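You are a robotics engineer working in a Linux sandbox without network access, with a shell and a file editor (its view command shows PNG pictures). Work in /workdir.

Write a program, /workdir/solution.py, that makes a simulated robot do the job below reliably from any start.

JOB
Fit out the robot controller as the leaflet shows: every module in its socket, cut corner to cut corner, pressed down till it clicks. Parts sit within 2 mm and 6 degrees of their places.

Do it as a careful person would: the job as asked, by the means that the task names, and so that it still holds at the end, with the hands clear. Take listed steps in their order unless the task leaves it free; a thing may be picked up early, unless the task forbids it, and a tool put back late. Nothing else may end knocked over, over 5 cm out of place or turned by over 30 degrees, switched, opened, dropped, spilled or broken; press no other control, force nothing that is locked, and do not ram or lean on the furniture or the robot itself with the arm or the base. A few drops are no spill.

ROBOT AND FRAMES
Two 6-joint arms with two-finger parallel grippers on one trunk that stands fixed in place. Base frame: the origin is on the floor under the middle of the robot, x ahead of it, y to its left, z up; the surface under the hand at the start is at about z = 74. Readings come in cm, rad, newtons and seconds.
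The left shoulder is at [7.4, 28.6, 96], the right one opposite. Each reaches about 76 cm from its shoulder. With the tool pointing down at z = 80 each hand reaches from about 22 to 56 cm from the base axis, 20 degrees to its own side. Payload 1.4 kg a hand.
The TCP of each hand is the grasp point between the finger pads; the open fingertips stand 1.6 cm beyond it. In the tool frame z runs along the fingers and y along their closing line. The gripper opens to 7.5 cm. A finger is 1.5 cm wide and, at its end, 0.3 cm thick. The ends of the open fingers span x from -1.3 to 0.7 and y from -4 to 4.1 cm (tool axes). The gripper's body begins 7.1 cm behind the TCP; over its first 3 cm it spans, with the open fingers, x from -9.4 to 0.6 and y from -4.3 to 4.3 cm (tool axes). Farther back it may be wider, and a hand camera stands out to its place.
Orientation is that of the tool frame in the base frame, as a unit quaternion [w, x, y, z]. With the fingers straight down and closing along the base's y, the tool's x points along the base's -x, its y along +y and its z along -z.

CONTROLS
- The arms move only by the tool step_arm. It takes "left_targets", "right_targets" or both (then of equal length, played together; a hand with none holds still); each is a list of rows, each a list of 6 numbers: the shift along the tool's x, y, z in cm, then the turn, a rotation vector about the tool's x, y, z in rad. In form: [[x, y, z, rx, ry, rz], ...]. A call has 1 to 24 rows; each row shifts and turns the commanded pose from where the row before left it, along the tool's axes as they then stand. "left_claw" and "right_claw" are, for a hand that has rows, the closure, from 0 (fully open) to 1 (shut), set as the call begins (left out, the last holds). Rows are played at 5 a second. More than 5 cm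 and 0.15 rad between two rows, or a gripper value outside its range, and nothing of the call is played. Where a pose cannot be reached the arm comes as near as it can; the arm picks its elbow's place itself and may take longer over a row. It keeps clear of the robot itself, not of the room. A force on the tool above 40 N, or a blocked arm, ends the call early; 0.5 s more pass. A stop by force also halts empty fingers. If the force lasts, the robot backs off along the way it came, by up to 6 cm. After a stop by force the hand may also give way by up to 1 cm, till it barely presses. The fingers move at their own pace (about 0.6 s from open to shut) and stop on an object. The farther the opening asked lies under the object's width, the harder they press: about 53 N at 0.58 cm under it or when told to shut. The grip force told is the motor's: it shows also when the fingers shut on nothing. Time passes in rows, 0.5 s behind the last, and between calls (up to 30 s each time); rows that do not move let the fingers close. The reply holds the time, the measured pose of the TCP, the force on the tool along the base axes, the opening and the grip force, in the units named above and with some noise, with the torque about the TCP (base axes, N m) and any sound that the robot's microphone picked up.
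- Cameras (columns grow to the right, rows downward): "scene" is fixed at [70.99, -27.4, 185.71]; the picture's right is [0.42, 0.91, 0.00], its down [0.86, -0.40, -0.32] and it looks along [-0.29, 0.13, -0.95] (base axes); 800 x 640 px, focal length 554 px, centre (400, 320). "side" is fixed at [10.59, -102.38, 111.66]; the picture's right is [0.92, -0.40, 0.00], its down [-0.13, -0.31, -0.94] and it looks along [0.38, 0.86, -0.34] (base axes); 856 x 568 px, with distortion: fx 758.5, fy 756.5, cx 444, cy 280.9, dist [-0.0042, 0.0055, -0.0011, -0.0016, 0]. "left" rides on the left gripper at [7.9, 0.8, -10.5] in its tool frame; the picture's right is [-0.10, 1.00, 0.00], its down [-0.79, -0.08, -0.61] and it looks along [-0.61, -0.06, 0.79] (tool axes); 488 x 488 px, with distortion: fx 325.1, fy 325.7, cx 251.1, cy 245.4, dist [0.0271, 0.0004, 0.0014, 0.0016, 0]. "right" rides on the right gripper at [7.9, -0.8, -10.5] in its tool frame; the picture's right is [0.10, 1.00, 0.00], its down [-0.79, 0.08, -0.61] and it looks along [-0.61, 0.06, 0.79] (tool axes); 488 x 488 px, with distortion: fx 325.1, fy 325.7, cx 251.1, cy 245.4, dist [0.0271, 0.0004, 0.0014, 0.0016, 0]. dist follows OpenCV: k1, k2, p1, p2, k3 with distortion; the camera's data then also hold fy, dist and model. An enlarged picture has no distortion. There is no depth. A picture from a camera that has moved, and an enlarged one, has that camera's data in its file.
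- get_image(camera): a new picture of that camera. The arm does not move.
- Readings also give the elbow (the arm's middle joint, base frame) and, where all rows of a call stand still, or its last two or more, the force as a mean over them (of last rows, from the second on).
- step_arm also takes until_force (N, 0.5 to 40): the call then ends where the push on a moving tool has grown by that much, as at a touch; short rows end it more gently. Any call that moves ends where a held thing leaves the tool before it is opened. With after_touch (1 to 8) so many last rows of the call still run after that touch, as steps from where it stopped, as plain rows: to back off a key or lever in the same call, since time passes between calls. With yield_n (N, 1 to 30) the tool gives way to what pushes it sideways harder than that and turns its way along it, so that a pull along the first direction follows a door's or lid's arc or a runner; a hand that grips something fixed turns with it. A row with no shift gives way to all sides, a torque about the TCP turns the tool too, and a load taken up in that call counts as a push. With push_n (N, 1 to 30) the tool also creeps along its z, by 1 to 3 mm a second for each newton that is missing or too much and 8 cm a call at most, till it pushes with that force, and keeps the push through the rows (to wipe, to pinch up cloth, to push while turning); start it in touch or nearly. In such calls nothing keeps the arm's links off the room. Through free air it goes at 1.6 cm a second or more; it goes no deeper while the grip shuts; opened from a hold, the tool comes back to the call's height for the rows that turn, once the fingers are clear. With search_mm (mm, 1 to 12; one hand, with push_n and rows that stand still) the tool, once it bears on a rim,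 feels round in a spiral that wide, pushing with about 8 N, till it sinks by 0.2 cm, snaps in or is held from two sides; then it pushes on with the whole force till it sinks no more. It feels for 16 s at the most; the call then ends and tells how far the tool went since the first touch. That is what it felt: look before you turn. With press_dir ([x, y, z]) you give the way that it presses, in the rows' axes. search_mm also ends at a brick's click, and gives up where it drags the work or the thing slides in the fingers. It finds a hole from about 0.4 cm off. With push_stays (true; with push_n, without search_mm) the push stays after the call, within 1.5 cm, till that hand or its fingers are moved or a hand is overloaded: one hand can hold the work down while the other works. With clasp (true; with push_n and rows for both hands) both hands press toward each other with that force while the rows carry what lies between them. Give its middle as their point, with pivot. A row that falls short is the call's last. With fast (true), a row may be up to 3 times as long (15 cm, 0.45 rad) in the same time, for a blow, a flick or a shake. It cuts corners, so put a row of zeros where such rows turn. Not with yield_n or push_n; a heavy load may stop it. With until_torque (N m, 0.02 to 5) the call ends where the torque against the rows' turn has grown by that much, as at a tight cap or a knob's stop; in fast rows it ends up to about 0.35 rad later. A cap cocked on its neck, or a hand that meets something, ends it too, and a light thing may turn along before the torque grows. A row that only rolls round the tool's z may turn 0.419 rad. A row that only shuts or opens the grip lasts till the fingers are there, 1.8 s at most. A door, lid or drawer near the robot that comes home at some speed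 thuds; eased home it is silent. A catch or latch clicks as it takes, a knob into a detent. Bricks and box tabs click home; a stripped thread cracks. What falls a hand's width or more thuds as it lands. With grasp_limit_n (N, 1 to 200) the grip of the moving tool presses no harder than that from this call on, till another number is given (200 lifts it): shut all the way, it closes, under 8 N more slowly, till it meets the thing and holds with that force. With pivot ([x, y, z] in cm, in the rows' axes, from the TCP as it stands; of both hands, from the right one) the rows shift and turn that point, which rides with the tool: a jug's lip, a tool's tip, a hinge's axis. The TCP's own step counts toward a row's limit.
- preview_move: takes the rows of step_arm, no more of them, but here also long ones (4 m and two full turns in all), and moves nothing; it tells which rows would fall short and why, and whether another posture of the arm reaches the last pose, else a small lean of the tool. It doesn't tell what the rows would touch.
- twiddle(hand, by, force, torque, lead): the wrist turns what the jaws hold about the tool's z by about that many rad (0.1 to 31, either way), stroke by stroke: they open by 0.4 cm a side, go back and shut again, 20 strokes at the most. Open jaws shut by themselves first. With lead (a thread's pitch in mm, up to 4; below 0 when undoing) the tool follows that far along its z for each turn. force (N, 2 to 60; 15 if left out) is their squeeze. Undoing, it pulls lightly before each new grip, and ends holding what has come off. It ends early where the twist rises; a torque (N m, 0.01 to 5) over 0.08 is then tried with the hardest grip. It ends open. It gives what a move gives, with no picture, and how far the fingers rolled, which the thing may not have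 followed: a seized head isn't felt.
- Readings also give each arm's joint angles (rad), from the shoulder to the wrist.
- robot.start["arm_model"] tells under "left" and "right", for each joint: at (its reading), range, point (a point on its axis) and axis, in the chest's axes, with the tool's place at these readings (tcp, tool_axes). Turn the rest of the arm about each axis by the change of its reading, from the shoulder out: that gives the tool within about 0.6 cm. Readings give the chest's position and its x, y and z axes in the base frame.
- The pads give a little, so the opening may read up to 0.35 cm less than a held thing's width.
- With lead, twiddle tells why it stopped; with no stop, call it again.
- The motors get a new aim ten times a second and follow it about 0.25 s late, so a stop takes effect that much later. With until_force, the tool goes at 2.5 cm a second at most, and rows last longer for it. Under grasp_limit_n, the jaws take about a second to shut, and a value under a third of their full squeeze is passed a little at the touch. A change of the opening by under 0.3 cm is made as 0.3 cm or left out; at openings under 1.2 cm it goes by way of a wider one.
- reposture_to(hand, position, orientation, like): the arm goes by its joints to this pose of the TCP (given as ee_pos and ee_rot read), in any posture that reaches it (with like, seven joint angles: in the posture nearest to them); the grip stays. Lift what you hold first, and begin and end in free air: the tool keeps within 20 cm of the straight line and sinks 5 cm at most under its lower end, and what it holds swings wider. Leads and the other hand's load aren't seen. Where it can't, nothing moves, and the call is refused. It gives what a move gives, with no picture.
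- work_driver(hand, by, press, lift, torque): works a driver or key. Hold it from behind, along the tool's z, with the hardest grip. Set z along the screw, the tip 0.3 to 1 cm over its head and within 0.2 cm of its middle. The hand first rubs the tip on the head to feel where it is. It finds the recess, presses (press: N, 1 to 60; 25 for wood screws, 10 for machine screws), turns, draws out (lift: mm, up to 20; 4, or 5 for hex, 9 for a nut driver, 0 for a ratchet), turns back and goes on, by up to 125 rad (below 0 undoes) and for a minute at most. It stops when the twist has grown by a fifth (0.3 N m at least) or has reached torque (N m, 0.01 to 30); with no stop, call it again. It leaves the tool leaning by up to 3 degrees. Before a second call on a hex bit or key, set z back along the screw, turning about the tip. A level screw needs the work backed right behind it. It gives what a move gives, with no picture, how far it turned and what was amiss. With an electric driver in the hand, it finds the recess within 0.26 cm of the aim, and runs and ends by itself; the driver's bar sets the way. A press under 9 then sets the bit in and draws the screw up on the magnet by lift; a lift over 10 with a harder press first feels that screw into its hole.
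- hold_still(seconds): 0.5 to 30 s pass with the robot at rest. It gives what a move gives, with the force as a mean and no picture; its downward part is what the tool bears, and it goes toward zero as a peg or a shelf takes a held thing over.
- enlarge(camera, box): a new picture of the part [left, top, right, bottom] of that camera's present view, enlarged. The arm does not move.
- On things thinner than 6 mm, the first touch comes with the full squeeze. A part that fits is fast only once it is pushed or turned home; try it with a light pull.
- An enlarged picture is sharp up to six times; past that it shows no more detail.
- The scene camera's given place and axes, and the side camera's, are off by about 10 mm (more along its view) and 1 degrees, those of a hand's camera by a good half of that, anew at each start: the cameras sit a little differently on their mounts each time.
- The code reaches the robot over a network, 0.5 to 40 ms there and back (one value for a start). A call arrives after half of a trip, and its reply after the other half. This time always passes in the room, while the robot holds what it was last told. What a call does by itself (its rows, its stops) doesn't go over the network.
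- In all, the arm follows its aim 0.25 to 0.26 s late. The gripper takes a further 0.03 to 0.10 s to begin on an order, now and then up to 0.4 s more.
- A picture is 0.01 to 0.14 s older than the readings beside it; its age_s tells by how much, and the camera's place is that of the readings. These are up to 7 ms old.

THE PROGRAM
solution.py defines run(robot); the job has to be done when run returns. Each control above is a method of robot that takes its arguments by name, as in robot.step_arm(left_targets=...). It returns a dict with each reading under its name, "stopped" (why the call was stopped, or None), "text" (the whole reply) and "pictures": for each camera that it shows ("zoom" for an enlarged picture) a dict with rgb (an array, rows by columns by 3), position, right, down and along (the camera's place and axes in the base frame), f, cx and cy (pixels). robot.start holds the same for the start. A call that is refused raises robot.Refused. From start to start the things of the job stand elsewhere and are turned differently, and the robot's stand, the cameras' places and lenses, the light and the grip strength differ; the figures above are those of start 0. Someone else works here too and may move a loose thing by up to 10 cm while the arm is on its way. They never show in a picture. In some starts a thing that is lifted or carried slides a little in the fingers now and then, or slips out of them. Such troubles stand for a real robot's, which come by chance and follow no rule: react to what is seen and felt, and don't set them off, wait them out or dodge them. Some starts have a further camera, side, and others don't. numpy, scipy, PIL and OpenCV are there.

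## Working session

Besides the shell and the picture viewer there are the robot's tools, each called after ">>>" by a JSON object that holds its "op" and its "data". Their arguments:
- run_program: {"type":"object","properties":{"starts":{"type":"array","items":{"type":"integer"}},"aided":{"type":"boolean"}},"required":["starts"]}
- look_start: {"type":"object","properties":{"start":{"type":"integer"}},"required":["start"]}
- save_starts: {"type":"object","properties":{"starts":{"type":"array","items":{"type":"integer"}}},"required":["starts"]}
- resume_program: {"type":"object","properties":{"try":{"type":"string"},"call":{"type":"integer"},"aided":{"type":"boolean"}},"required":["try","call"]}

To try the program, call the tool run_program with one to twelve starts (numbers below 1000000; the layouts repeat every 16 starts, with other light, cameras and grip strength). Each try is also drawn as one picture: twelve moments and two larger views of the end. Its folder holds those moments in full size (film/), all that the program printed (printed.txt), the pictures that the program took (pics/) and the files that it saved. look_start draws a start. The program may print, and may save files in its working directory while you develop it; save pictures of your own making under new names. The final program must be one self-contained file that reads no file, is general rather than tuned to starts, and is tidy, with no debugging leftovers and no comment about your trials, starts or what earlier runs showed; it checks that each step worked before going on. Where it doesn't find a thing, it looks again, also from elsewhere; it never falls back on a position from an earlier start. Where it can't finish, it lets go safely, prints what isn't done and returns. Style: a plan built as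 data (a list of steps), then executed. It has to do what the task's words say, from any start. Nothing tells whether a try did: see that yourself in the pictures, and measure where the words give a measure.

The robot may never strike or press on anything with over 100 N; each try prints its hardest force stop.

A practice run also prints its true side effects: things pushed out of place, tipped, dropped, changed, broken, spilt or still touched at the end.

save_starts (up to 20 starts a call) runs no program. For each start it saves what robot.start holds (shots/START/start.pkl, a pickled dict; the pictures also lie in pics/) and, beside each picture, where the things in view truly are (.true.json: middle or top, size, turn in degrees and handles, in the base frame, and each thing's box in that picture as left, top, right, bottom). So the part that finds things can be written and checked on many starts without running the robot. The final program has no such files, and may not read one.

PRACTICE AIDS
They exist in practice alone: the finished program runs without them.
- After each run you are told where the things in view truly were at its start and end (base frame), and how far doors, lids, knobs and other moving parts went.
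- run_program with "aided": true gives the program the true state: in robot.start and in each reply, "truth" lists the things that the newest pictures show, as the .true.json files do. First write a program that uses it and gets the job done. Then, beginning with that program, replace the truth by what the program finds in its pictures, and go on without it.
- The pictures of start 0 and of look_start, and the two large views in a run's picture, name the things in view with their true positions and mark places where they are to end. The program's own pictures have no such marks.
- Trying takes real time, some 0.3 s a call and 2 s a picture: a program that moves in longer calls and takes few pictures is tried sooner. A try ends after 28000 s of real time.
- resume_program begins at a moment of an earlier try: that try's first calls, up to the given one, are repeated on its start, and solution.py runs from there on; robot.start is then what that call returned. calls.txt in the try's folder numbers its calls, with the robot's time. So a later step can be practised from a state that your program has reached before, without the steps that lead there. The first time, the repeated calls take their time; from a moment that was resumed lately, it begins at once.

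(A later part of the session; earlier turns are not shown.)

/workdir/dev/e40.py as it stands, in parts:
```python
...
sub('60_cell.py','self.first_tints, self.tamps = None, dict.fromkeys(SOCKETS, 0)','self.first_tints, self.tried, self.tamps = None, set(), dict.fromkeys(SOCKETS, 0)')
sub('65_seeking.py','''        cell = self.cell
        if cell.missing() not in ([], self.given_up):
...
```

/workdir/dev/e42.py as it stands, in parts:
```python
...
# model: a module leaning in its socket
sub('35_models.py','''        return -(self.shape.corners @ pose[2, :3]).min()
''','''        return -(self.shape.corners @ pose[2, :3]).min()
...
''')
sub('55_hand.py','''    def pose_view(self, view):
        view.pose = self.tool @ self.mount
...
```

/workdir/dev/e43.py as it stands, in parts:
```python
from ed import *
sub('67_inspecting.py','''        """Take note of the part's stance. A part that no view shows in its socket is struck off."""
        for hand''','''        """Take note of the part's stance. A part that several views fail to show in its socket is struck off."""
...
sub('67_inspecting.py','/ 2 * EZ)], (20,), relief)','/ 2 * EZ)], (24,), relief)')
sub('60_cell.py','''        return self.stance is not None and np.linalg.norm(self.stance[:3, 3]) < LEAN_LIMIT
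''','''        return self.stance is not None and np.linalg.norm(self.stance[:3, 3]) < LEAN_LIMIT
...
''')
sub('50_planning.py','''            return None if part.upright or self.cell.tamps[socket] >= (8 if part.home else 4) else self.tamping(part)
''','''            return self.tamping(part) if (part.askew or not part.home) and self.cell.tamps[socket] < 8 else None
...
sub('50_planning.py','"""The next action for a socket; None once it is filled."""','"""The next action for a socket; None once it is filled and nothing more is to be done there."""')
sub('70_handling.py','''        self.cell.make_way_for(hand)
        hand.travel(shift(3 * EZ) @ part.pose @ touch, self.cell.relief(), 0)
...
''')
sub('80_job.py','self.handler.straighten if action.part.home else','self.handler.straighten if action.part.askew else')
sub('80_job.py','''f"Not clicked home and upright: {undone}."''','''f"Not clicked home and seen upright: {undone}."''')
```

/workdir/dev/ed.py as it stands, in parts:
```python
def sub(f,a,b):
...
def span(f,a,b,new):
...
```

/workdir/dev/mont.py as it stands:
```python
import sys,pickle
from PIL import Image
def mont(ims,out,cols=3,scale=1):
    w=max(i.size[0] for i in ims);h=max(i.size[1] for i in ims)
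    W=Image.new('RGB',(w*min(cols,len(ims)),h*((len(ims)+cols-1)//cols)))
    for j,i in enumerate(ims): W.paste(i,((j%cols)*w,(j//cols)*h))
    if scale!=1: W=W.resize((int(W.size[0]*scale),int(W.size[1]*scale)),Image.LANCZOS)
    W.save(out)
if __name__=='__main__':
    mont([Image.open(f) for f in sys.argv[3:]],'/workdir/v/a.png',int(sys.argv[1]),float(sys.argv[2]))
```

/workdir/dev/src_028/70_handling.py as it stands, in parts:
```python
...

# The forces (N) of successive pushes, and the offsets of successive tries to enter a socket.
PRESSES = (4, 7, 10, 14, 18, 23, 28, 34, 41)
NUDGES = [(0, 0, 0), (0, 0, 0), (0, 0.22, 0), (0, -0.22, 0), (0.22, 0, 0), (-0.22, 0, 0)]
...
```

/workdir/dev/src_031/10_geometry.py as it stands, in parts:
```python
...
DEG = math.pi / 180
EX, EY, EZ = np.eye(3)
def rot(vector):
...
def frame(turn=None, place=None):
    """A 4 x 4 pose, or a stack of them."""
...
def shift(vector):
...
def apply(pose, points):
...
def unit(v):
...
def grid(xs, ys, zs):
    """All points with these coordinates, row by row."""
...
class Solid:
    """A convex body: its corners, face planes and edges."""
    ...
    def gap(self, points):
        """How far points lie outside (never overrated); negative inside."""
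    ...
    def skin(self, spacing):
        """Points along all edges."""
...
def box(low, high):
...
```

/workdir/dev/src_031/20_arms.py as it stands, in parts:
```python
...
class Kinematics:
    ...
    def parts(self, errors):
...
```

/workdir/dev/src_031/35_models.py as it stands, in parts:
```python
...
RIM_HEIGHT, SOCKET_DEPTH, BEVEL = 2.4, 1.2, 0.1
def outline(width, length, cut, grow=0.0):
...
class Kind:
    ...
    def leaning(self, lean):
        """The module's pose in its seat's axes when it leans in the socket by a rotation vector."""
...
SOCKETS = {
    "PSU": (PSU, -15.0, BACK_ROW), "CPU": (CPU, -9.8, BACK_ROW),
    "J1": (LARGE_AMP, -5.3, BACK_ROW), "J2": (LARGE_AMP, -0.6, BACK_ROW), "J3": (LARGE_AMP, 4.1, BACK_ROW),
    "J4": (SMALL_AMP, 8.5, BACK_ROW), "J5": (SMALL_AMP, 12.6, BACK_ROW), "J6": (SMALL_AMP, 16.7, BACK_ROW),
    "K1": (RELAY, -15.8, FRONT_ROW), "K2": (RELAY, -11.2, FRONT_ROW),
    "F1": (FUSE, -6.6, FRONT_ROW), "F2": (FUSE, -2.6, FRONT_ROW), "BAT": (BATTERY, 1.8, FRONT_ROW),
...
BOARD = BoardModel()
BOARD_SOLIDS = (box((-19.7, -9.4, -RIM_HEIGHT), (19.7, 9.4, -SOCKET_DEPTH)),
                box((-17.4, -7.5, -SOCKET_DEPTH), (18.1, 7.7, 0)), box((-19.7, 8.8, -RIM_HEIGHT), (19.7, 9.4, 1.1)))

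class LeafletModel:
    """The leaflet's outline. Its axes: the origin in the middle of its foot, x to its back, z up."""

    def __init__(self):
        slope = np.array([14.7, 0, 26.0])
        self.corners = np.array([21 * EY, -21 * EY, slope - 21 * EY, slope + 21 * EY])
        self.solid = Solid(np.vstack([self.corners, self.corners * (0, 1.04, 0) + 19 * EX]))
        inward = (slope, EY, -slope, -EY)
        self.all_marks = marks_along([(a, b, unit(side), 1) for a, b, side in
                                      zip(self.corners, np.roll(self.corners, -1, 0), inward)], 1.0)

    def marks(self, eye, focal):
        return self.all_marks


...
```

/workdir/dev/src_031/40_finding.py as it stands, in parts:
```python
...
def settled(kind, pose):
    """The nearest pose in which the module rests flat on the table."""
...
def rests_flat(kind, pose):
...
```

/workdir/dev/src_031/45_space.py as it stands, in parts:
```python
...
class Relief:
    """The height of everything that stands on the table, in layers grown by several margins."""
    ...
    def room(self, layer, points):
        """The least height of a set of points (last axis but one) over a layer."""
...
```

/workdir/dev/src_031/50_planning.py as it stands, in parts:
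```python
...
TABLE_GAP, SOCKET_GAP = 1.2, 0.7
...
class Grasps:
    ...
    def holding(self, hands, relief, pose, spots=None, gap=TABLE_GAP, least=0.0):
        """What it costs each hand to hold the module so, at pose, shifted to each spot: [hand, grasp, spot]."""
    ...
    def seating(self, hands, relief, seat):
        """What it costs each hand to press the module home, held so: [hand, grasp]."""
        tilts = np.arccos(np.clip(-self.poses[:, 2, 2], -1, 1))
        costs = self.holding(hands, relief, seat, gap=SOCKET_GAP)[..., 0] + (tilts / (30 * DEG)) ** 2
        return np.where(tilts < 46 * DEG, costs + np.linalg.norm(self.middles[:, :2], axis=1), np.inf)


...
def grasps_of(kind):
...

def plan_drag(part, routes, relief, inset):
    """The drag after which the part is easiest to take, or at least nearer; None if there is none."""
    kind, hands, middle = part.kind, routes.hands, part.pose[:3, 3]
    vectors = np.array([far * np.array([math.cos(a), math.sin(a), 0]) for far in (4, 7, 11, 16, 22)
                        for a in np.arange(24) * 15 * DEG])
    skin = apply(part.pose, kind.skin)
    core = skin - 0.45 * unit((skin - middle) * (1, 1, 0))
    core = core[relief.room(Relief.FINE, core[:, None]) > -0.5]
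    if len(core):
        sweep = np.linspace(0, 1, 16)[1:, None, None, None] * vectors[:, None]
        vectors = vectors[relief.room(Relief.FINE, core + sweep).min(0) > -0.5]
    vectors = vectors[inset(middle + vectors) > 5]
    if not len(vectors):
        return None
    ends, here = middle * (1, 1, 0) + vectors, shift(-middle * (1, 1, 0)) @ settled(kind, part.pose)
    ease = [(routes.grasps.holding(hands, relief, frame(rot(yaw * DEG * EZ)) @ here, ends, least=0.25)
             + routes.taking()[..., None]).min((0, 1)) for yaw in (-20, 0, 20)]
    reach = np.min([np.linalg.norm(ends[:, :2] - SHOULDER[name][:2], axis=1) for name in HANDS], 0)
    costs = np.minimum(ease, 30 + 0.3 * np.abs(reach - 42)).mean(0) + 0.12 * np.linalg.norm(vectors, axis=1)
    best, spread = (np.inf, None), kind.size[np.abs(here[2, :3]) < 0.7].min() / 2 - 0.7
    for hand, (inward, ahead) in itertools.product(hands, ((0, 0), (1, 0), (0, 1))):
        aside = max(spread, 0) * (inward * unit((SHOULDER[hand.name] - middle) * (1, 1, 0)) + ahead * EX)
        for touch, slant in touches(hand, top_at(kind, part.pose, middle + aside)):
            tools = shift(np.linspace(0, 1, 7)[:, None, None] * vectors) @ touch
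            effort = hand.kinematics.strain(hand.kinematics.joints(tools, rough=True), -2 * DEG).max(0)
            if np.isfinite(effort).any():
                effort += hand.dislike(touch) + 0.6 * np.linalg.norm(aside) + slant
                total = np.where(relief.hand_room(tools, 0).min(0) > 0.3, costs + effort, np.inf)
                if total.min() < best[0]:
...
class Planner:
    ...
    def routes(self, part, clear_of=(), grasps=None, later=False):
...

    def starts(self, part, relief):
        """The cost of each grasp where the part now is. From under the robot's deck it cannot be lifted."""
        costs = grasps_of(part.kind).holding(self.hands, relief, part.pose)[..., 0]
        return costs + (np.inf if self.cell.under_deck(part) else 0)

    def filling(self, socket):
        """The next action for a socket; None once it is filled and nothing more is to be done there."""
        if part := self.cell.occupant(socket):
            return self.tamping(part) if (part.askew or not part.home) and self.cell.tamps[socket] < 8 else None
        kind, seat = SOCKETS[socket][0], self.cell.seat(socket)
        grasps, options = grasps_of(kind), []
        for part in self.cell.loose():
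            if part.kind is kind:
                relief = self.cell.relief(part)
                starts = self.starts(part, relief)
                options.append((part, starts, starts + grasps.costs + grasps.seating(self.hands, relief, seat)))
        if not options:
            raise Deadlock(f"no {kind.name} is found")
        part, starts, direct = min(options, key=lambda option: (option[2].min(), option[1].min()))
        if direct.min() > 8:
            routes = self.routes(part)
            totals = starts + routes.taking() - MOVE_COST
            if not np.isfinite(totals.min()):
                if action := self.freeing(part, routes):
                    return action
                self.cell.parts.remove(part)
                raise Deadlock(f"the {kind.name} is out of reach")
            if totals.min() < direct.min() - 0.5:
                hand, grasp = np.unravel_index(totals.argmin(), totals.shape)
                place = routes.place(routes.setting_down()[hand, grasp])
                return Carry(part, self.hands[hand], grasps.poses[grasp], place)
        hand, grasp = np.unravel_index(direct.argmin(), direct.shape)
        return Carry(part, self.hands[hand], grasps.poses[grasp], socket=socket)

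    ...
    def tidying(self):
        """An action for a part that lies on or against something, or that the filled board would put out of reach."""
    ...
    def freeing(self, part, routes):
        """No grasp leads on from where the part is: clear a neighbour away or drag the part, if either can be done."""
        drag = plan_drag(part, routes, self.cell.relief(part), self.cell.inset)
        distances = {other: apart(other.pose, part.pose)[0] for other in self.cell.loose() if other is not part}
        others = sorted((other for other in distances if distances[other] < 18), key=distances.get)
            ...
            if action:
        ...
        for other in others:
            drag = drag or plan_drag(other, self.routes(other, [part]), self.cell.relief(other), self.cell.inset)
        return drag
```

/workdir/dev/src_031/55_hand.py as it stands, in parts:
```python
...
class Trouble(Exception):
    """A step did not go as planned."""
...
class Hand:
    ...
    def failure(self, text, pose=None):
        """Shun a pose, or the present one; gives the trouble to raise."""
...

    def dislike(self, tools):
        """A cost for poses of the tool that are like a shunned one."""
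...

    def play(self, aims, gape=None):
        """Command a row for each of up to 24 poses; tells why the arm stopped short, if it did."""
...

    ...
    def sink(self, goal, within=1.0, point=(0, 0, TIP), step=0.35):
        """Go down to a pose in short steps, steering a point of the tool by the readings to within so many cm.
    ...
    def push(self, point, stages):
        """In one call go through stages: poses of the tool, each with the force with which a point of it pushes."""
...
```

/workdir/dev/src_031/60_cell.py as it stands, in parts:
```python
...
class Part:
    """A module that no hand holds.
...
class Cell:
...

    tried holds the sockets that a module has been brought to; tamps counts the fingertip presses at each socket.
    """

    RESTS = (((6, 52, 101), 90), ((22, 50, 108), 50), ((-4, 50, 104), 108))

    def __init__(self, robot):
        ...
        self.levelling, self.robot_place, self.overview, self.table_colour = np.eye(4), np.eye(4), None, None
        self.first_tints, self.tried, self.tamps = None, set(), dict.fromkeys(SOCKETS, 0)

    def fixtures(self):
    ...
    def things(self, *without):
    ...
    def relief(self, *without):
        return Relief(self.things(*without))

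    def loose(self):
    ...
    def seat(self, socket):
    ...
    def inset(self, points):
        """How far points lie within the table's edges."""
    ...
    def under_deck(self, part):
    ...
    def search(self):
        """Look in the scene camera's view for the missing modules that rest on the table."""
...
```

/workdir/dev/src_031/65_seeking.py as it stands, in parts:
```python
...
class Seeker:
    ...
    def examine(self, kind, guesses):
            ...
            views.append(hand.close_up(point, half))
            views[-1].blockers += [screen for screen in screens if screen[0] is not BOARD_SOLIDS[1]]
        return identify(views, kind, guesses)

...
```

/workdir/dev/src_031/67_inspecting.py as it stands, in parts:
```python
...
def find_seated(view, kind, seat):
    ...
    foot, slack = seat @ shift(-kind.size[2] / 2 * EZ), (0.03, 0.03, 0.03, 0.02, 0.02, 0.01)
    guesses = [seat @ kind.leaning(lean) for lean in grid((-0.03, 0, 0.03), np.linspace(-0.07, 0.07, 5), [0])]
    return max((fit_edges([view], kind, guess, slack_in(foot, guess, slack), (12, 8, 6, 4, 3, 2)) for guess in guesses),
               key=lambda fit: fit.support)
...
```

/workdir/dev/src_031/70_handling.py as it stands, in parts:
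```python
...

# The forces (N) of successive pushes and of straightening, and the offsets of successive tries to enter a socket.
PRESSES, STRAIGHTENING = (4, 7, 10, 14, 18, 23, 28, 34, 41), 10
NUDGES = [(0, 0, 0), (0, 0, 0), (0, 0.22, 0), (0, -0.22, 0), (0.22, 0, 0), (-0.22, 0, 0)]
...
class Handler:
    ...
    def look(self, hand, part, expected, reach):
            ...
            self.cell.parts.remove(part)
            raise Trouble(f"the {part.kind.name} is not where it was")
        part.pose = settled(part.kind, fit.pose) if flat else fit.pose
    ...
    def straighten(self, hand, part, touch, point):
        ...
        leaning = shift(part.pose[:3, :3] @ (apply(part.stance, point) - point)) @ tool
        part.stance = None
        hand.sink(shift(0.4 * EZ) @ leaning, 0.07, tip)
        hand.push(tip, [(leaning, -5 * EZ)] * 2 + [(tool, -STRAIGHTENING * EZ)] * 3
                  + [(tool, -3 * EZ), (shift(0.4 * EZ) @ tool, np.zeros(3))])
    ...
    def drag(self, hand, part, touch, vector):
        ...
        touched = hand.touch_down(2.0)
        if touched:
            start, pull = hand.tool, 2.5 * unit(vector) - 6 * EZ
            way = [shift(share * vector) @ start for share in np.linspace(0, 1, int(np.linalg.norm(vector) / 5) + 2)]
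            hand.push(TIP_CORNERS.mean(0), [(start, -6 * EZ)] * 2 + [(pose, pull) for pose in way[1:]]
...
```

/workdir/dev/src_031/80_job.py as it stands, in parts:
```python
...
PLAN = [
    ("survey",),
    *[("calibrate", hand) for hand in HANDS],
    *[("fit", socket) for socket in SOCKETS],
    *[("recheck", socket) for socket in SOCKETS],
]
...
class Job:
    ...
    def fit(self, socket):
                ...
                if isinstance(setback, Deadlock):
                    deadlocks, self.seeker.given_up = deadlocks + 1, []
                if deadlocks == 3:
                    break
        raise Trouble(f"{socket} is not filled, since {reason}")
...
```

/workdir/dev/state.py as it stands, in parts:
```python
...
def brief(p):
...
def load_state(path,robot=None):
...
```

```bash
cd /workdir/dev && cat > e1.py <<'E'
from ed import *
span('35_models.py','BOARD_SOLIDS = ','class LeafletModel','''# As a screen for the cameras the sockets count as one block; as obstacles, one by one.
SOCKET_FIELD = box((-17.4, -7.5, -SOCKET_DEPTH), (18.1, 7.7, 0))
SOCKET_SOLIDS = [Solid(np.vstack([outline(*kind.size[:2], kind.cut, 0.35) + (x, y, z) for z in (-SOCKET_DEPTH, 0)]))
                 for kind, x, y in SOCKETS.values()]
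BOARD_SOLIDS = (box((-19.7, -9.4, -RIM_HEIGHT), (19.7, 9.4, -SOCKET_DEPTH)), SOCKET_FIELD,
                box((-19.7, 8.8, -RIM_HEIGHT), (19.7, 9.4, 1.1)))


''')
sub('60_cell.py','''        return Relief(self.things(*without))
''','''        sockets = [] if self.board is None else [(solid, self.board) for solid in SOCKET_SOLIDS]
        return Relief(sockets + [thing for thing in self.things(*without) if thing[0] is not SOCKET_FIELD])
''')
sub('65_seeking.py','screen[0] is not BOARD_SOLIDS[1]','screen[0] is not SOCKET_FIELD')
sub('50_planning.py','''        return np.where(tilts < 46 * DEG, costs + np.linalg.norm(self.middles[:, :2], axis=1), np.inf)
''','''        over_rim = self.points[SOCKET_GAP][0][..., 2].min(1) + self.kind.size[2] / 2 > SOCKET_DEPTH + 0.1
        return np.where(over_rim & (tilts < 46 * DEG), costs + np.linalg.norm(self.middles[:, :2], axis=1), np.inf)
''')
E
python e1.py && cat > v5.py <<'E'
exec(open('/workdir/dev/lib.py').read())
# seating costs: old field block vs prisms
for run in ('140','139','141'):
    fs=sorted(glob.glob(f'/workdir/runs/031_start{run}/state/*.pkl'),key=lambda f:int(os.path.basename(f)[:-4]))
    j=load_state(fs[3]);c=j.cell;hands=list(c.hands.values())
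    c.parts=[]
    for s in SOCKETS:
        g=grasps_of(SOCKETS[s][0]);t=time.time();new=c.relief();t=time.time()-t;old=Relief(c.things())
        a,b=g.seating(hands,old,c.seat(s)),g.seating(hands,new,c.seat(s));both=np.isfinite(a)&np.isfinite(b)
        print(run,s,np.isfinite(a).sum(),np.isfinite(b).sum(),both.sum(),'maxdiff %.2f'%np.abs(a-b)[both].max(),'%.2f %.2f'%((a+g.costs).min(),(b+g.costs).min()),'%.3fs'%t)
        c.parts.append(Part(SOCKETS[s][0],c.seat(s),s,home=True))
j=load_state('/workdir/runs/031_start141/state/1430.pkl')
for n in (1430,1470,1512,1551,1590,1630,1670,1710,2032,2511):
    j=load_state(f'/workdir/runs/031_start141/state/{n}.pkl');a=j.planner.tidying() or j.planner.filling('X1')
    print(n,type(a).__name__,brief(a.part.pose),np.isfinite(j.planner.starts(a.part,j.cell.relief(a.part))).sum())
E
python v5.py 2>&1 | grep -v Warn
```

```text
  print(run,s,np.isfinite(a).sum(),np.isfinite(b).sum(),both.sum(),'maxdiff %.2f'%np.abs(a-b)[both].max(),'%.2f %.2f'%((a+g.costs).min(),(b+g.costs).min()),'%.3fs'%t)
140 PSU 8 8 8 maxdiff 0.00 2.47 2.47 0.019s
140 CPU 8 8 8 maxdiff 0.00 2.00 2.00 0.019s
140 J1 8 8 8 maxdiff 0.00 2.63 2.63 0.018s
140 J2 8 8 8 maxdiff 0.00 3.00 3.00 0.018s
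140 J3 9 9 9 maxdiff 0.00 3.03 3.03 0.019s
140 J4 10 10 10 maxdiff 0.00 1.94 1.94 0.019s
140 J5 18 18 18 maxdiff 0.00 1.83 1.83 0.019s
140 J6 25 25 25 maxdiff 0.00 1.62 1.62 0.020s
140 K1 28 28 28 maxdiff 0.00 0.44 0.44 0.021s
140 K2 24 24 24 maxdiff 0.00 0.53 0.53 0.021s
140 F1 25 25 25 maxdiff 0.00 0.91 0.91 0.022s
140 F2 26 26 26 maxdiff 0.00 0.92 0.92 0.022s
140 BAT 29 29 29 maxdiff 0.00 1.07 1.07 0.028s
140 X1 27 27 27 maxdiff 0.00 1.03 1.03 0.026s
140 X2 28 28 28 maxdiff 0.28 0.70 0.70 0.024s
140 X3 25 25 25 maxdiff 0.00 0.70 0.70 0.024s
139 PSU 25 25 25 maxdiff 0.00 2.15 2.15 0.020s
139 CPU 13 13 13 maxdiff 0.00 2.04 2.04 0.017s
139 J1 10 10 10 maxdiff 0.00 2.52 2.52 0.018s
139 J2 13 13 13 maxdiff 0.00 3.03 3.03 0.019s
139 J3 15 15 15 maxdiff 0.00 2.48 2.48 0.020s
139 J4 13 13 13 maxdiff 0.00 1.87 1.87 0.019s
139 J5 23 23 23 maxdiff 0.00 1.54 1.54 0.020s
139 J6 27 27 27 maxdiff 0.00 1.34 1.34 0.021s
139 K1 31 31 31 maxdiff 0.00 0.43 0.43 0.022s
139 K2 32 32 32 maxdiff 0.00 0.43 0.43 0.026s
139 F1 29 29 29 maxdiff 0.00 0.92 0.92 0.023s
139 F2 32 32 32 maxdiff 0.00 0.95 0.95 0.021s
139 BAT 36 36 36 maxdiff 0.00 1.05 1.05 0.023s
139 X1 30 30 30 maxdiff 0.00 0.90 0.90 0.022s
139 X2 28 28 28 maxdiff 0.28 0.69 0.69 0.027s
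139 X3 23 23 23 maxdiff 0.00 0.70 0.70 0.024s
141 PSU 37 37 37 maxdiff 0.00 2.04 2.04 0.030s
141 CPU 33 33 33 maxdiff 0.00 2.05 2.05 0.020s
141 J1 34 34 34 maxdiff 0.00 2.34 2.34 0.021s
141 J2 31 31 31 maxdiff 0.00 1.85 1.85 0.020s
141 J3 32 32 32 maxdiff 0.00 1.84 1.84 0.021s
141 J4 34 34 34 maxdiff 0.00 0.44 0.44 0.020s
141 J5 42 42 42 maxdiff 0.00 0.44 0.44 0.023s
141 J6 44 44 44 maxdiff 0.00 0.44 0.44 0.024s
141 K1 41 41 41 maxdiff 0.00 0.43 0.43 0.023s
141 K2 37 37 37 maxdiff 0.00 0.52 0.52 0.024s
141 F1 34 34 34 maxdiff 0.00 0.91 0.91 0.025s
141 F2 33 33 33 maxdiff 0.00 0.90 0.90 0.025s
141 BAT 37 37 37 maxdiff 0.00 0.48 0.48 0.026s
141 X1 24 24 24 maxdiff 0.00 0.89 0.89 0.025s
141 X2 24 24 24 maxdiff 0.00 0.68 0.68 0.025s
141 X3 28 28 28 maxdiff 0.00 0.69 0.69 0.026s
1430 Carry (46.4,-19.2,76.07)+x/0 yaw175 4
1470 Carry (46.2,-21.5,76.12)+x/0 yaw179 13
Traceback (most recent call last):
  File "/workdir/dev/v5.py", line 14, in <module>
    j=load_state(f'/workdir/runs/031_start141/state/{n}.pkl');a=j.planner.tidying() or j.planner.filling('X1')
                                                                                       ~~~~~~~~~~~~~~~~~^^^^^^
  File "/workdir/src/50_planning.py", line 242, in filling
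    raise Deadlock(f"the {kind.name} is out of reach")
Deadlock: the green terminal block is out of reach
```

```bash
cd /workdir/dev && cat > drop.py <<'E'
exec(open('/workdir/dev/lib.py').read())
# quasi-static drops on the board (board axes) -> dev/drops.pkl
rng=np.random.default_rng(1);C=0.05;LOW=np.array([-30,-20.]);X,Y=np.meshgrid(np.arange(1200)*C+LOW[0],np.arange(800)*C+LOW[1],indexing='ij')
def inside(poly):
    m=np.ones(X.shape,bool)
    for a,b in zip(poly,np.roll(poly,-1,0)): m&=(b[0]-a[0])*(Y-a[1])-(b[1]-a[1])*(X-a[0])>=0
    return m
H=np.full(X.shape,-2.4);H[(abs(X)<19.7)&(abs(Y)<9.4)]=-1.2;H[(abs(X)<19.7)&(Y<9.4)&(Y>8.8)]=1.1
for k,x,y in SOCKETS.values(): H[inside(outline(*k.size[:2],k.cut,.35)+(x,y,0))&~inside(outline(*k.size[:2],k.cut,.04)+(x,y,0))]=0
def surf(k):
    h=k.size/2;P=[k.shape.skin(0.08)]
    for a in range(3):
        ax=[np.linspace(-h[i],h[i],int(k.size[i]/0.2)+1) for i in range(3)];ax[a]=[-h[a],h[a]];g=grid(*ax);P.append(g[k.shape.gap(g)<1e-3])
    return np.vstack(P)
out=[]
for s,(k,x,y) in SOCKETS.items():
    P=surf(k)
    def zof(R,p):
        q=P@R.T;c=np.rint((q[:,:2]+p-LOW)/C).astype(int);return (H[c[:,0],c[:,1]]-q[:,2]).max()
    for n in range(12):
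        p=np.array([x+rng.normal()*3.5,y+rng.normal()*2.5+(1 if y<0 else -2)]).clip((-20,-9),(20,7));R=Rotation.random(random_state=rng).as_matrix();z=zof(R,p)
        for it in range(2500):
            sc=rng.choice([1,.3,.1]);R2=rot(rng.normal(size=3)*0.04*sc)@R;d=rng.normal(size=2)*0.08*sc;z2=zof(R2,p+d)
            if z2<z-0.03*np.linalg.norm(d) and z2>z-0.6: R,p,z=R2,p+d,z2
        out.append((s,frame(R,(*p,z))))
    H[inside(outline(*k.size[:2],k.cut)+(x,y,0))]=k.size[2]-1.2
pickle.dump(out,open('/workdir/dev/drops.pkl','wb'))
E
time python drop.py 2>&1 | grep -v Warn; cat > v6.py <<'E'
exec(open('/workdir/dev/lib.py').read())
drops=pickle.load(open('/workdir/dev/drops.pkl','rb'));rng=np.random.default_rng(0);part_no=int(sys.argv[1]);res=[]
jobs=[load_state(sorted(glob.glob(f'/workdir/runs/031_start{r}/state/*.pkl'),key=lambda f:int(os.path.basename(f)[:-4]))[5]) for r in (140,139,141,135,133,142)]
only=set(map(int,sys.argv[2:]))
for i,(s,pose) in enumerate(drops):
    if i%2!=part_no or (only and i not in only): continue
    j=jobs[(i//2)%6];c=j.cell;k=SOCKETS[s][0];names=list(SOCKETS)
    c.parts=[Part(SOCKETS[n][0],c.seat(n),n,home=True) for n in names[:names.index(s)]]
    for h in c.hands.values(): h.shunned=[]
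    p=c.board@pose;p=settled(k,p) if rests_flat(k,p) else p
    part=Part(k,p);c.parts.append(part);n=np.isfinite(j.planner.starts(part,c.relief(part))).sum();t=time.time();a='Carry'
    if not n:
        try: a=j.planner.tidying() or j.planner.filling(s);a=type(a).__name__+(' %s'%apply(frame(c.board[:3,:3].T),a.vector).round(0) if isinstance(a,Drag) else '')
        except Deadlock: a='DEAD'
    if a!='Carry' or only: print(i,s,brief(pose),n,a,flush=True)
E
(python v6.py 0 > o0.txt 2>&1 & python v6.py 1 > o1.txt 2>&1; wait); cat o0.txt o1.txt | sort -n
```

```text
29 J1 (-5.1,6.1,3.60)-y/0 yaw-155 0 Drag [  4. -15.   0.]
37 J2 (-1.6,2.1,3.52)-y/25 yaw86 0 Drag [ 2. -3.  0.]
61 J4 (7.2,4.9,3.00)-y/0 yaw-84 0 Drag [ 1. -4.  0.]
74 J5 (12.6,5.3,1.00)+x/0 yaw-91 0 Drag [ 8. -8.  0.]
85 J6 (20.9,5.1,-0.24)+x/25 yaw-179 0 Drag [ 4. -1.  0.]
96 K1 (-8.9,-0.9,3.38)+y/6 yaw22 0 Drag [  4. -15.   0.]
104 K1 (-15.9,-2.3,1.66)-y/19 yaw137 0 Drag [-14.  -8.   0.]
109 K2 (-8.3,-1.7,0.62)-x/20 yaw-47 0 DEAD
118 K2 (-13.3,-1.6,0.60)+y/0 yaw5 0 Drag [-22.   0.   0.]
124 F1 (-7.7,-1.7,-0.12)-x/33 yaw-97 0 Drag [4. 0. 0.]
129 F1 (-5.0,-1.9,0.11)-x/21 yaw-22 0 DEAD
135 F2 (-4.1,-3.8,0.54)-x/19 yaw-90 0 Drag [ -0. -16.   0.]
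140 F2 (4.0,-2.2,-0.50)-x/0 yaw55 0 DEAD
143 F2 (-4.4,-2.0,-0.50)+x/0 yaw126 0 DEAD
146 BAT (-4.7,-2.7,1.07)-z/35 yaw164 0 DEAD
148 BAT (-0.5,-2.8,0.73)+x/27 yaw2 0 DEAD
151 BAT (-0.7,-2.3,0.61)+y/21 yaw-43 0 Drag [ 4. -0.  0.]
152 BAT (-0.0,-1.2,3.88)+z/17 yaw135 0 Drag [ 0. -7.  0.]
157 X1 (11.1,-1.1,0.30)-z/0 yaw35 0 Drag [11.  0.  0.]
168 X2 (8.8,-2.2,0.23)-x/26 yaw166 0 Drag [4. 0. 0.]
179 X2 (8.8,-8.1,-0.30)-x/0 yaw-33 0 Drag [-1. -4.  0.]
180 X3 (9.3,-3.7,2.82)+z/42 yaw98 0 Drag [ 0. -7.  0.]
190 X3 (13.7,-1.6,0.42)-x/19 yaw103 0 DEAD
real	0m54.534s
user	0m53.685s
sys	0m0.575s
```

```bash
cd /workdir && grep -n "safety relay" runs/031_start140/log.txt | grep -E "PLAN|TROUBLE|FOUND|near" | cut -c1-200 | head -80; grep -c . runs/031_start140/log.txt; cat runs/031_start140/printed.txt
```

```text
383:[879 1090] PLAN left safety relay (28.8,38.4,75.10)+x/0 yaw-43 y55 -> (41.0,12.0,76.10)+z/0 yaw150 q [-23.34  54.06  97.21  69.34  73.84  19.79]
384:[884 1105]   near safety relay 0.96 147 (28.7,38.8,74.65)+x/0 yaw-43 off [-0.12  0.43 -0.45] 0.1 0.2s
386:[888 1107]   near safety relay 0.96 147 (28.7,38.9,74.61)+x/0 yaw-43 off [-0.03  0.09 -0.05] 0.2 0.3s
395:[914 1134]   near safety relay 0.79 192 (41.4,11.7,75.57)+z/0 yaw151 off [ 0.1  -0.04 -0.53] 1.0 0.3s
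396:[915 1134] PLAN left safety relay (41.4,11.7,76.10)+z/0 yaw151 y0 -> K1 q [31.21 56.63 68.27 62.06 87.6   2.57]
397:[918 1138]   near safety relay 0.86 202 (41.1,12.1,75.95)+z/0 yaw150 off [-0.31  0.37 -0.15] 1.1 0.3s
399:[923 1142]   near safety relay 0.88 202 (41.1,12.0,75.90)+z/0 yaw150 off [-0.   -0.08 -0.04] 0.1 0.3s
422:[960 1179] PLAN left safety relay (68.0,56.2,75.10)+x/0 yaw-125 z90 -> (41.0,12.0,75.10)+x/0 yaw150 q [-12.54  80.98  34.41  30.49 120.39  31.61]
423:[964 1187]   near safety relay 0.97 159 (69.4,57.1,74.98)+x/0 yaw-125 off [ 1.33  0.93 -0.12] 0.3 0.3s
424:[964 1187] TROUBLE the safety relay lies otherwise than planned for
438:[1022 1312] FOUND safety relay (68.0,56.6,75.10)+x/0 yaw-125  truth [67.26 55.62 75.1 ] tilt 90 [74.0, 76.2]
439:[1022 1312] PLAN left safety relay (68.0,56.6,75.10)+x/0 yaw-125 z90 -> (41.0,12.0,75.10)+x/0 yaw150 q [-12.9   80.82  34.79  30.05 120.09  31.2 ]
440:[1025 1346]   near safety relay 0.31 148 (67.9,56.9,75.64)+x/0 yaw-129 off [-0.09  0.3   0.54] 4.7 0.2s
441:[1025 1346] TROUBLE the safety relay is not where it was
455:[1083 1470] FOUND safety relay (68.0,56.5,75.10)+x/0 yaw-125  truth [67.26 55.62 75.1 ] tilt 90 [74.0, 76.2]
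456:[1083 1470] PLAN left safety relay (68.0,56.5,75.10)+x/0 yaw-125 z90 -> (41.0,12.0,75.10)+x/0 yaw150 q [-12.88  80.92  34.59  30.15 120.08  31.19]
457:[1086 1504]   near safety relay 0.97 158 (68.5,56.8,74.20)+x/1 yaw-125 off [ 0.45  0.28 -0.9 ] 1.2 0.3s
459:[1092 1508]   near safety relay 0.04 163 (68.4,56.7,74.16)+x/1 yaw-122 off [-0.05 -0.08 -0.04] 2.9 0.3s
460:[1092 1508] TROUBLE the safety relay is not where it was
471:[1149 1634] FOUND safety relay (68.0,56.6,75.10)+x/0 yaw-125  truth [67.26 55.62 75.1 ] tilt 90 [74.0, 76.2]
472:[1149 1634] PLAN left safety relay (68.0,56.6,75.10)+x/0 yaw-125 z90 -> (41.0,12.0,75.10)+x/0 yaw150 q [-12.93  80.89  34.64  30.12 120.08  31.19]
473:[1152 1667]   near safety relay 0.33 141 (67.6,56.6,75.92)+x/0 yaw-129 off [-0.43  0.03  0.82] 4.4 0.3s
474:[1152 1667] TROUBLE the safety relay is not where it was
483:[1206 1790] FOUND safety relay (68.0,56.5,75.10)+x/0 yaw-125  truth [67.26 55.62 75.1 ] tilt 90 [74.0, 76.2]
484:[1206 1790] PLAN left safety relay (68.0,56.5,75.10)+x/0 yaw-125 z90 -> (41.0,12.0,75.10)+x/0 yaw150 q [-12.89  80.93  34.57  30.17 120.08  31.19]
485:[1209 1823]   near safety relay 0.35 158 (67.2,57.1,75.61)+x/0 yaw-131 off [-0.84  0.59  0.51] 6.7 0.3s
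486:[1209 1823] TROUBLE the safety relay is not where it was
499:[1265 1950] FOUND safety relay (68.0,56.5,75.10)+x/0 yaw-125  truth [67.26 55.62 75.1 ] tilt 90 [74.0, 76.2]
500:[1265 1950] PLAN left safety relay (68.0,56.5,75.10)+x/0 yaw-125 z90 -> (41.0,12.0,75.10)+x/0 yaw150 q [-12.89  80.9   34.62  30.15 120.1   31.21]
501:[1268 1983]   near safety relay 0.23 175 (68.5,57.4,75.35)+x/0 yaw-128 off [0.54 0.86 0.25] 3.5 0.4s
502:[1268 1983] TROUBLE the safety relay is not where it was
514:[1326 2113] FOUND safety relay (68.0,56.5,75.10)+x/0 yaw-125  truth [67.26 55.62 75.1 ] tilt 90 [74.0, 76.2]
515:[1326 2113] PLAN left safety relay (68.0,56.5,75.10)+x/0 yaw-125 z90 -> (41.0,12.0,75.10)+x/0 yaw150 q [-12.87  80.79  34.85  30.01 120.08  31.19]
516:[1330 2147]   near safety relay 0.95 163 (69.1,56.9,74.98)+x/0 yaw-125 off [ 1.11  0.4  -0.12] 0.2 0.3s
517:[1330 2147] TROUBLE the safety relay lies otherwise than planned for
518:[1331 2147] PLAN drag left safety relay (69.1,56.9,75.10)+x/0 yaw-125 [-3.86 -1.04  0.  ]
519:[1334 2155]   near safety relay 0.96 175 (69.5,57.4,74.85)+x/0 yaw-125 off [ 0.35  0.48 -0.25] 0.5 0.3s
531:[1401 2295] FOUND safety relay (65.9,56.2,75.10)+x/0 yaw-126  truth [65.16 55.12 75.1 ] tilt 90 [74.0, 76.2]
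532:[1401 2295] PLAN left safety relay (65.9,56.2,75.10)+x/0 yaw-126 z90 -> (41.0,12.0,75.10)+x/0 yaw150 q [-13.99  74.72  44.5   30.46 116.12  31.76]
533:[1404 2328]   near safety relay 0.98 158 (66.3,56.3,74.96)+x/0 yaw-126 off [ 0.37  0.18 -0.14] 0.2 0.3s
535:[1409 2331]   near safety relay 0.96 158 (66.6,56.5,74.94)+x/0 yaw-126 off [ 0.3   0.12 -0.03] 0.1 0.3s
544:[1439 2361]   near safety relay 0.95 158 (41.5,11.9,74.77)+x/0 yaw150 off [-0.11  0.11 -0.33] 0.2 0.3s
545:[1440 2361] PLAN left safety relay (41.5,11.9,75.10)+x/0 yaw150 y55 -> (41.0,12.0,76.10)+z/0 yaw150 q [ 49.95  66.28  67.28  68.1  120.24 -64.91]
546:[1444 2370]   near safety relay 0.98 163 (41.3,12.1,75.11)+x/0 yaw150 off [-0.24  0.19  0.01] 0.2 0.2s
548:[1447 2372]   near safety relay 0.97 163 (41.3,12.1,75.07)+x/0 yaw150 off [-0.01  0.01 -0.04] 0.1 0.3s
557:[1473 2398]   near safety relay 0.77 192 (41.5,11.8,75.70)+z/0 yaw151 off [ 0.13  0.05 -0.4 ] 1.6 0.4s
558:[1474 2398] PLAN left safety relay (41.5,11.8,76.10)+z/0 yaw151 y0 -> K2 q [30.92 56.69 68.35 61.87 87.63  3.11]
559:[1477 2403]   near safety relay 0.89 202 (41.0,12.2,75.99)+z/0 yaw151 off [-0.57  0.38 -0.11] 1.0 0.3s
561:[1480 2405]   near safety relay 0.88 202 (41.0,12.2,75.97)+z/0 yaw150 off [ 0.02 -0.02 -0.02] 0.2 0.4s
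913
CPU: the left arm was stopped on its way.
K2: the safety relay lies otherwise than planned for.
K2: the left arm was stopped on its way.
K2: the safety relay is not where it was.
K2: the left arm was stopped on its way.
K2: the safety relay is not where it was.
K2: the safety relay is not where it was.
K2: the safety relay is not where it was.
K2: the left arm was stopped on its way.
K2: the safety relay is not where it was.
K2: the safety relay lies otherwise than planned for.
Every module has clicked and sits upright.
```

```bash
cd /workdir && cat > dev/v7.py <<'E'
import glob,re,collections
rows=[]
for f in sorted(glob.glob('/workdir/runs/0[23]*_start*/log.txt')):
    L=open(f).read().split('\n');idx=[i for i,l in enumerate(L) if '] PLAN' in l]+[len(L)]
    for a,b in zip(idx,idx[1:]):
        m=re.search(r' q \[(.*)\]',L[a])
        if not m: continue
        q=[float(x) for x in m.group(1).split()];seg=L[a:b]
        g=next((i for i,l in enumerate(seg) if 'grip 0 ' in l),len(seg));t=[l.split('TROUBLE')[1] for l in seg[:g+2] if 'TROUBLE' in l]
        rows.append((q[2],t[:1],f.split('/')[3],L[a][:12]))
for lo,hi in ((0,33),(33,36),(36,39),(39,42),(42,46),(46,50),(50,60),(60,200)):
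    r=[x for x in rows if lo<=x[0]<hi];print(lo,hi,len(r),sum(bool(x[1]) for x in r),collections.Counter((x[2][4:],x[1][0][-22:]) for x in r if x[1]).most_common(5) if hi<50 else '')
E
python dev/v7.py
```

```text
0 33 4 1 [(('start108', 'rwise than planned for'), 1)]
33 36 18 11 [(('start140', 'ay is not where it was'), 5), (('start108', 'rwise than planned for'), 2), (('start140', 'rwise than planned for'), 2), (('start44', 'rwise than planned for'), 1), (('start114', 'ly is not where it was'), 1)]
36 39 13 2 [(('start22', 'rwise than planned for'), 1), (('start124', 'rwise than planned for'), 1)]
39 42 18 0 []
42 46 22 2 [(('start117', 'r needed a closer look'), 2)]
46 50 35 4 
50 60 234 20 
60 200 1918 79 
```

```bash
cd /workdir/dev && cat > e2.py <<'E'
from ed import *
span('50_planning.py','def plan_drag','    if not len(vectors):','''def plan_drag(cell, part, routes, blindly=False):
    """The drag after which the part is easiest to take, or at least nearer; None if there is none.

    One that has left the part here before is not repeated. A blind one is short, and heeds nothing in the part's way.
    """
    kind, hands, middle, relief = part.kind, routes.hands, part.pose[:3, 3], cell.relief(part)
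    vectors = np.array([far * np.array([math.cos(a), math.sin(a), 0])
                        for far in ((3,) if blindly else (4, 7, 11, 16, 22)) for a in np.arange(24) * 15 * DEG])
    skin = apply(part.pose, kind.skin)
    core = skin - 0.45 * unit((skin - middle) * (1, 1, 0))
    core = core[relief.room(Relief.FINE, core[:, None]) > -0.5]
    if len(core) and not blindly:
        sweep = np.linspace(0, 1, 16)[1:, None, None, None] * vectors[:, None]
        vectors = vectors[relief.room(Relief.FINE, core + sweep).min(0) > -0.5]
    for start, way in cell.drags:
        if np.linalg.norm(start - middle) < 1.2:
            vectors = vectors[unit(vectors) @ way < 0.85]
    vectors = vectors[cell.inset(middle + vectors) > 5]
''')
sub('50_planning.py','drag = plan_drag(part, routes, self.cell.relief(part), self.cell.inset)','drag = plan_drag(self.cell, part, routes)')
sub('50_planning.py','''            drag = drag or plan_drag(other, self.routes(other, [part]), self.cell.relief(other), self.cell.inset)
        return drag''','''            drag = drag or plan_drag(self.cell, other, self.routes(other, [part]))
        return drag or plan_drag(self.cell, part, routes, blindly=True)''')
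span('50_planning.py','    def starts(','    def filling','''    def starts(self, part, relief):
        """The cost of each grasp where the part now is. None that has failed twice will do, nor any under the deck."""
        grasps = grasps_of(part.kind)
        failed = np.array([hand.failures(part.pose @ grasps.poses) > 1 for hand in self.hands])
        costs = grasps.holding(self.hands, relief, part.pose)[..., 0]
        return np.where(failed | self.cell.under_deck(part), np.inf, costs)

''')
span('55_hand.py','    def dislike(','    def play','''    def failures(self, tools):
        """For poses of the tool, how many shunned ones are like each."""
        count = np.zeros(tools.shape[:-2])
        for pose in self.shunned:
            near = np.linalg.norm((tools[..., :3, 3] - pose[:3, 3]) * (1, 1, 0.25), axis=-1) < 3
            count += near & (np.sum(tools[..., :3, :3] * pose[:3, :3], (-1, -2)) > 2.92)
        return count

    def dislike(self, tools):
        return 2 * self.failures(tools)

''')
sub('60_cell.py','''tamps counts the fingertip presses at each socket.
''','''tamps counts the fingertip presses at each socket.
    drags lists where and which way parts have been dragged.
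''')
sub('60_cell.py','''self.first_tints, self.tried, self.tamps = None, set(), dict.fromkeys(SOCKETS, 0)
''','''self.first_tints, self.tried, self.tamps, self.drags = None, set(), dict.fromkeys(SOCKETS, 0), []

    def forget_failures(self):
        self.drags = []
        for hand in self.hands.values():
            hand.shunned = []
''')
sub('70_handling.py','raise Trouble(f"the {part.kind.name} is not where it was")','raise hand.failure(f"the {part.kind.name} is not where it was")')
sub('70_handling.py','''        if touched:
            start, pull''','''        if touched:
            self.cell.drags.append((part.pose[:3, 3], unit(vector)))
            start, pull''')
sub('70_handling.py','''# The forces (N) of successive pushes and of straightening, and the offsets of successive tries to enter a socket.
PRESSES, STRAIGHTENING = (4, 7, 10, 14, 18, 23, 28, 34, 41), 10''','''# The forces (N) of successive pushes, and the offsets of successive tries to enter a socket.
PRESSES = (4, 7, 10, 14, 18, 23, 28, 34, 41)''')
sub('70_handling.py','''        part.stance = None
        hand.sink(shift(0.4 * EZ) @ leaning, 0.07, tip)
        hand.push(tip, [(leaning, -5 * EZ)] * 2 + [(tool, -STRAIGHTENING * EZ)] * 3''','''        part.stance, force = None, min(7 + 3 * self.cell.tamps[part.socket], 19)
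        hand.sink(shift(0.4 * EZ) @ leaning, 0.07, tip)
        hand.push(tip, [(leaning, -5 * EZ)] * 2 + [(tool, -force * EZ)] * 3''')
sub('67_inspecting.py','''    guesses = [seat @ kind.leaning(lean) for lean in grid((-0.03, 0, 0.03), np.linspace(-0.07, 0.07, 5), [0])]
''','''    leans = grid(np.linspace(-0.06, 0.06, 5), np.linspace(-0.07, 0.07, 5), [0])
    guesses = [seat @ kind.leaning(lean) for lean in leans]
''')
sub('80_job.py','''                    deadlocks, self.seeker.given_up = deadlocks + 1, []
''','''                    deadlocks, self.seeker.given_up = deadlocks + 1, []
                    self.cell.forget_failures()
''')
E
python e2.py && sed -i 's/for h in c.hands.values(): h.shunned=\[\]/c.forget_failures()/' v6.py && (python v6.py 0 118 140 146 148 190 > o0.txt 2>&1 & python v6.py 1 109 129 143 > o1.txt 2>&1; wait); cat o0.txt o1.txt | sort -n; cat > v8.py <<'E'
exec(open('/workdir/dev/lib.py').read())
for n in (1512,1551,1590,1630,1670,1710,2032,2511):
    j=load_state(f'/workdir/runs/031_start141/state/{n}.pkl');j.cell.drags=[];row=[]
    for k in range(4):
        try: a=j.planner.tidying() or j.planner.filling('X1')
        except Deadlock: row.append('DEAD');break
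        if not isinstance(a,Drag): row.append('carry');break
        row.append(a.vector[:2].round(1));j.cell.drags.append((a.part.pose[:3,3],unit(a.vector)))
    print(n,brief(a.part.pose),*row,flush=True)
E
python v8.py 2>&1 | grep -v Warn
```

```text
109 K2 (-8.3,-1.7,0.62)-x/20 yaw-47 0 Drag [-1. -3.  0.]
118 K2 (-13.3,-1.6,0.60)+y/0 yaw5 0 Drag [-22.   0.   0.]
129 F1 (-5.0,-1.9,0.11)-x/21 yaw-22 0 Drag [-1. -3.  0.]
140 F2 (4.0,-2.2,-0.50)-x/0 yaw55 0 Drag [ 1. -3.  0.]
143 F2 (-4.4,-2.0,-0.50)+x/0 yaw126 0 Drag [-0. -3.  0.]
146 BAT (-4.7,-2.7,1.07)-z/35 yaw164 0 Drag [-1. -3.  0.]
148 BAT (-0.5,-2.8,0.73)+x/27 yaw2 0 Drag [ 3. -1.  0.]
190 X3 (13.7,-1.6,0.42)-x/19 yaw103 0 Drag [ 1. -3.  0.]
1512 (46.0,-24.3,76.12)+x/0 yaw169 [0.8 2.9] [ 0.8 -2.9] [-1.5  2.6] [ 2.6 -1.5]
1551 (46.2,-24.3,76.10)+x/0 yaw162 [0. 3.] [ 0.8 -2.9] [-2.1  2.1] [-1.5 -2.6]
1590 (46.2,-24.4,76.12)+x/0 yaw151 [0. 3.] [ 0.8 -2.9] [-2.1  2.1] [2.1 2.1]
1630 (46.1,-24.4,76.12)+x/0 yaw150 [0.8 2.9] [ 0.8 -2.9] [-1.5  2.6] [-1.5 -2.6]
1670 (46.1,-24.4,76.11)+x/0 yaw148 [0.8 2.9] [ 0.8 -2.9] [-1.5  2.6] [-1.5 -2.6]
1710 (46.1,-24.4,76.08)+x/0 yaw148 [0.8 2.9] [ 0.8 -2.9] [-1.5  2.6] [-1.5 -2.6]
2032 (46.0,-24.3,76.12)+x/0 yaw152 [0.8 2.9] [ 0.8 -2.9] [-1.5  2.6] [ 2.6 -1.5]
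2511 (45.9,-24.3,76.11)+x/0 yaw155 [0.8 2.9] [ 0.8 -2.9] [-1.5  2.6] [ 2.6 -1.5]
```

```bash
cd /workdir/dev && cat > e3.py <<'E'
from ed import *
span('50_planning.py','def plan_drag','    ends, here = ','''def snags(part, relief, vectors):
    """For each way over the table, how much of a part would catch on things that it is now clear of."""
    skin = apply(part.pose, part.kind.skin)
    core = (skin - 0.45 * unit((skin - part.pose[:3, 3]) * (1, 1, 0)))[:, None]
    sweep = np.linspace(0, 1, 16)[:, None, None, None, None] * vectors[:, None, None]
    caught = relief.room(Relief.FINE, core + sweep) < -0.5
    return (caught & ~caught[0]).mean((0, 2))


def plan_drag(cell, part, routes, blindly=False):
    """The drag after which the part is easiest to take, or at least nearer; None if there is none.

    One that has left the part here before is not repeated. A blind one is short, and may snag.
    """
    kind, hands, middle, relief = part.kind, routes.hands, part.pose[:3, 3], cell.relief(part)
    vectors = np.array([far * np.array([math.cos(a), math.sin(a), 0])
                        for far in ((3,) if blindly else (4, 7, 11, 16, 22)) for a in np.arange(24) * 15 * DEG])
    vectors = vectors[(cell.inset(middle + vectors) > 5) & (blindly | (snags(part, relief, vectors) == 0))]
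    for start, way in cell.drags:
        if np.linalg.norm(start - middle) < 1.2:
            vectors = vectors[unit(vectors) @ way < 0.85]
    if not len(vectors):
        return None
''')
sub('50_planning.py','''+ 0.12 * np.linalg.norm(vectors, axis=1)
''','''+ 0.12 * np.linalg.norm(vectors, axis=1)
    costs += 200 * snags(part, relief, vectors)
''')
E
python e3.py && (python v6.py 0 118 140 146 148 190 74 96 104 124 152 168 180 > o0.txt 2>&1 & python v6.py 1 109 129 143 29 37 61 85 135 151 157 179 > o1.txt 2>&1; wait); cat o0.txt o1.txt | sort -n; python v8.py 2>&1 | grep -v Warn
```

```text
29 J1 (-5.1,6.1,3.60)-y/0 yaw-155 0 Drag [  4. -15.   0.]
37 J2 (-1.6,2.1,3.52)-y/25 yaw86 0 Drag [ 2. -3.  0.]
61 J4 (7.2,4.9,3.00)-y/0 yaw-84 0 Drag [ 1. -4.  0.]
74 J5 (12.6,5.3,1.00)+x/0 yaw-91 0 Drag [ 8. -8.  0.]
85 J6 (20.9,5.1,-0.24)+x/25 yaw-179 0 Drag [ 4. -1.  0.]
96 K1 (-8.9,-0.9,3.38)+y/6 yaw22 0 Drag [  4. -15.   0.]
104 K1 (-15.9,-2.3,1.66)-y/19 yaw137 0 Drag [-14.  -8.   0.]
109 K2 (-8.3,-1.7,0.62)-x/20 yaw-47 0 Drag [ 2. -2.  0.]
118 K2 (-13.3,-1.6,0.60)+y/0 yaw5 0 Drag [-22.   0.   0.]
124 F1 (-7.7,-1.7,-0.12)-x/33 yaw-97 0 Drag [4. 0. 0.]
129 F1 (-5.0,-1.9,0.11)-x/21 yaw-22 0 Drag [-3.  1.  0.]
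135 F2 (-4.1,-3.8,0.54)-x/19 yaw-90 0 Drag [ -0. -16.   0.]
140 F2 (4.0,-2.2,-0.50)-x/0 yaw55 0 Drag [3. 1. 0.]
143 F2 (-4.4,-2.0,-0.50)+x/0 yaw126 0 Drag [3. 1. 0.]
146 BAT (-4.7,-2.7,1.07)-z/35 yaw164 0 Drag [-3.  1.  0.]
148 BAT (-0.5,-2.8,0.73)+x/27 yaw2 0 Drag [ 0. -3.  0.]
151 BAT (-0.7,-2.3,0.61)+y/21 yaw-43 0 Drag [ 4. -0.  0.]
152 BAT (-0.0,-1.2,3.88)+z/17 yaw135 0 Drag [ 0. -7.  0.]
157 X1 (11.1,-1.1,0.30)-z/0 yaw35 0 Drag [11.  0.  0.]
168 X2 (8.8,-2.2,0.23)-x/26 yaw166 0 Drag [4. 0. 0.]
179 X2 (8.8,-8.1,-0.30)-x/0 yaw-33 0 Drag [-1. -4.  0.]
180 X3 (9.3,-3.7,2.82)+z/42 yaw98 0 Drag [ 0. -7.  0.]
190 X3 (13.7,-1.6,0.42)-x/19 yaw103 0 Drag [ 1. -3.  0.]
1512 (46.0,-24.3,76.12)+x/0 yaw169 [0.8 2.9] [ 0.8 -2.9] [-2.9  0.8] [-1.5  2.6]
1551 (46.2,-24.3,76.10)+x/0 yaw162 [0.8 2.9] [ 0.8 -2.9] [-2.9  0.8] [-1.5  2.6]
1590 (46.2,-24.4,76.12)+x/0 yaw151 [0.8 2.9] [ 0.8 -2.9] [-2.6  1.5] [-2.9 -0.8]
1630 (46.1,-24.4,76.12)+x/0 yaw150 [0.8 2.9] [ 0.8 -2.9] [-1.5  2.6] [-2.9  0.8]
1670 (46.1,-24.4,76.11)+x/0 yaw148 [0.8 2.9] [ 0.8 -2.9] [ 2.6 -1.5] [-1.5  2.6]
1710 (46.1,-24.4,76.08)+x/0 yaw148 [0.8 2.9] [ 0.8 -2.9] [-1.5  2.6] [-2.9  0.8]
2032 (46.0,-24.3,76.12)+x/0 yaw152 [0.8 2.9] [ 1.5 -2.6] [-0.8 -2.9] [-2.9  0.8]
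2511 (45.9,-24.3,76.11)+x/0 yaw155 [1.5 2.6] [ 1.5 -2.6] [-0.8  2.9] [-0.8 -2.9]
```

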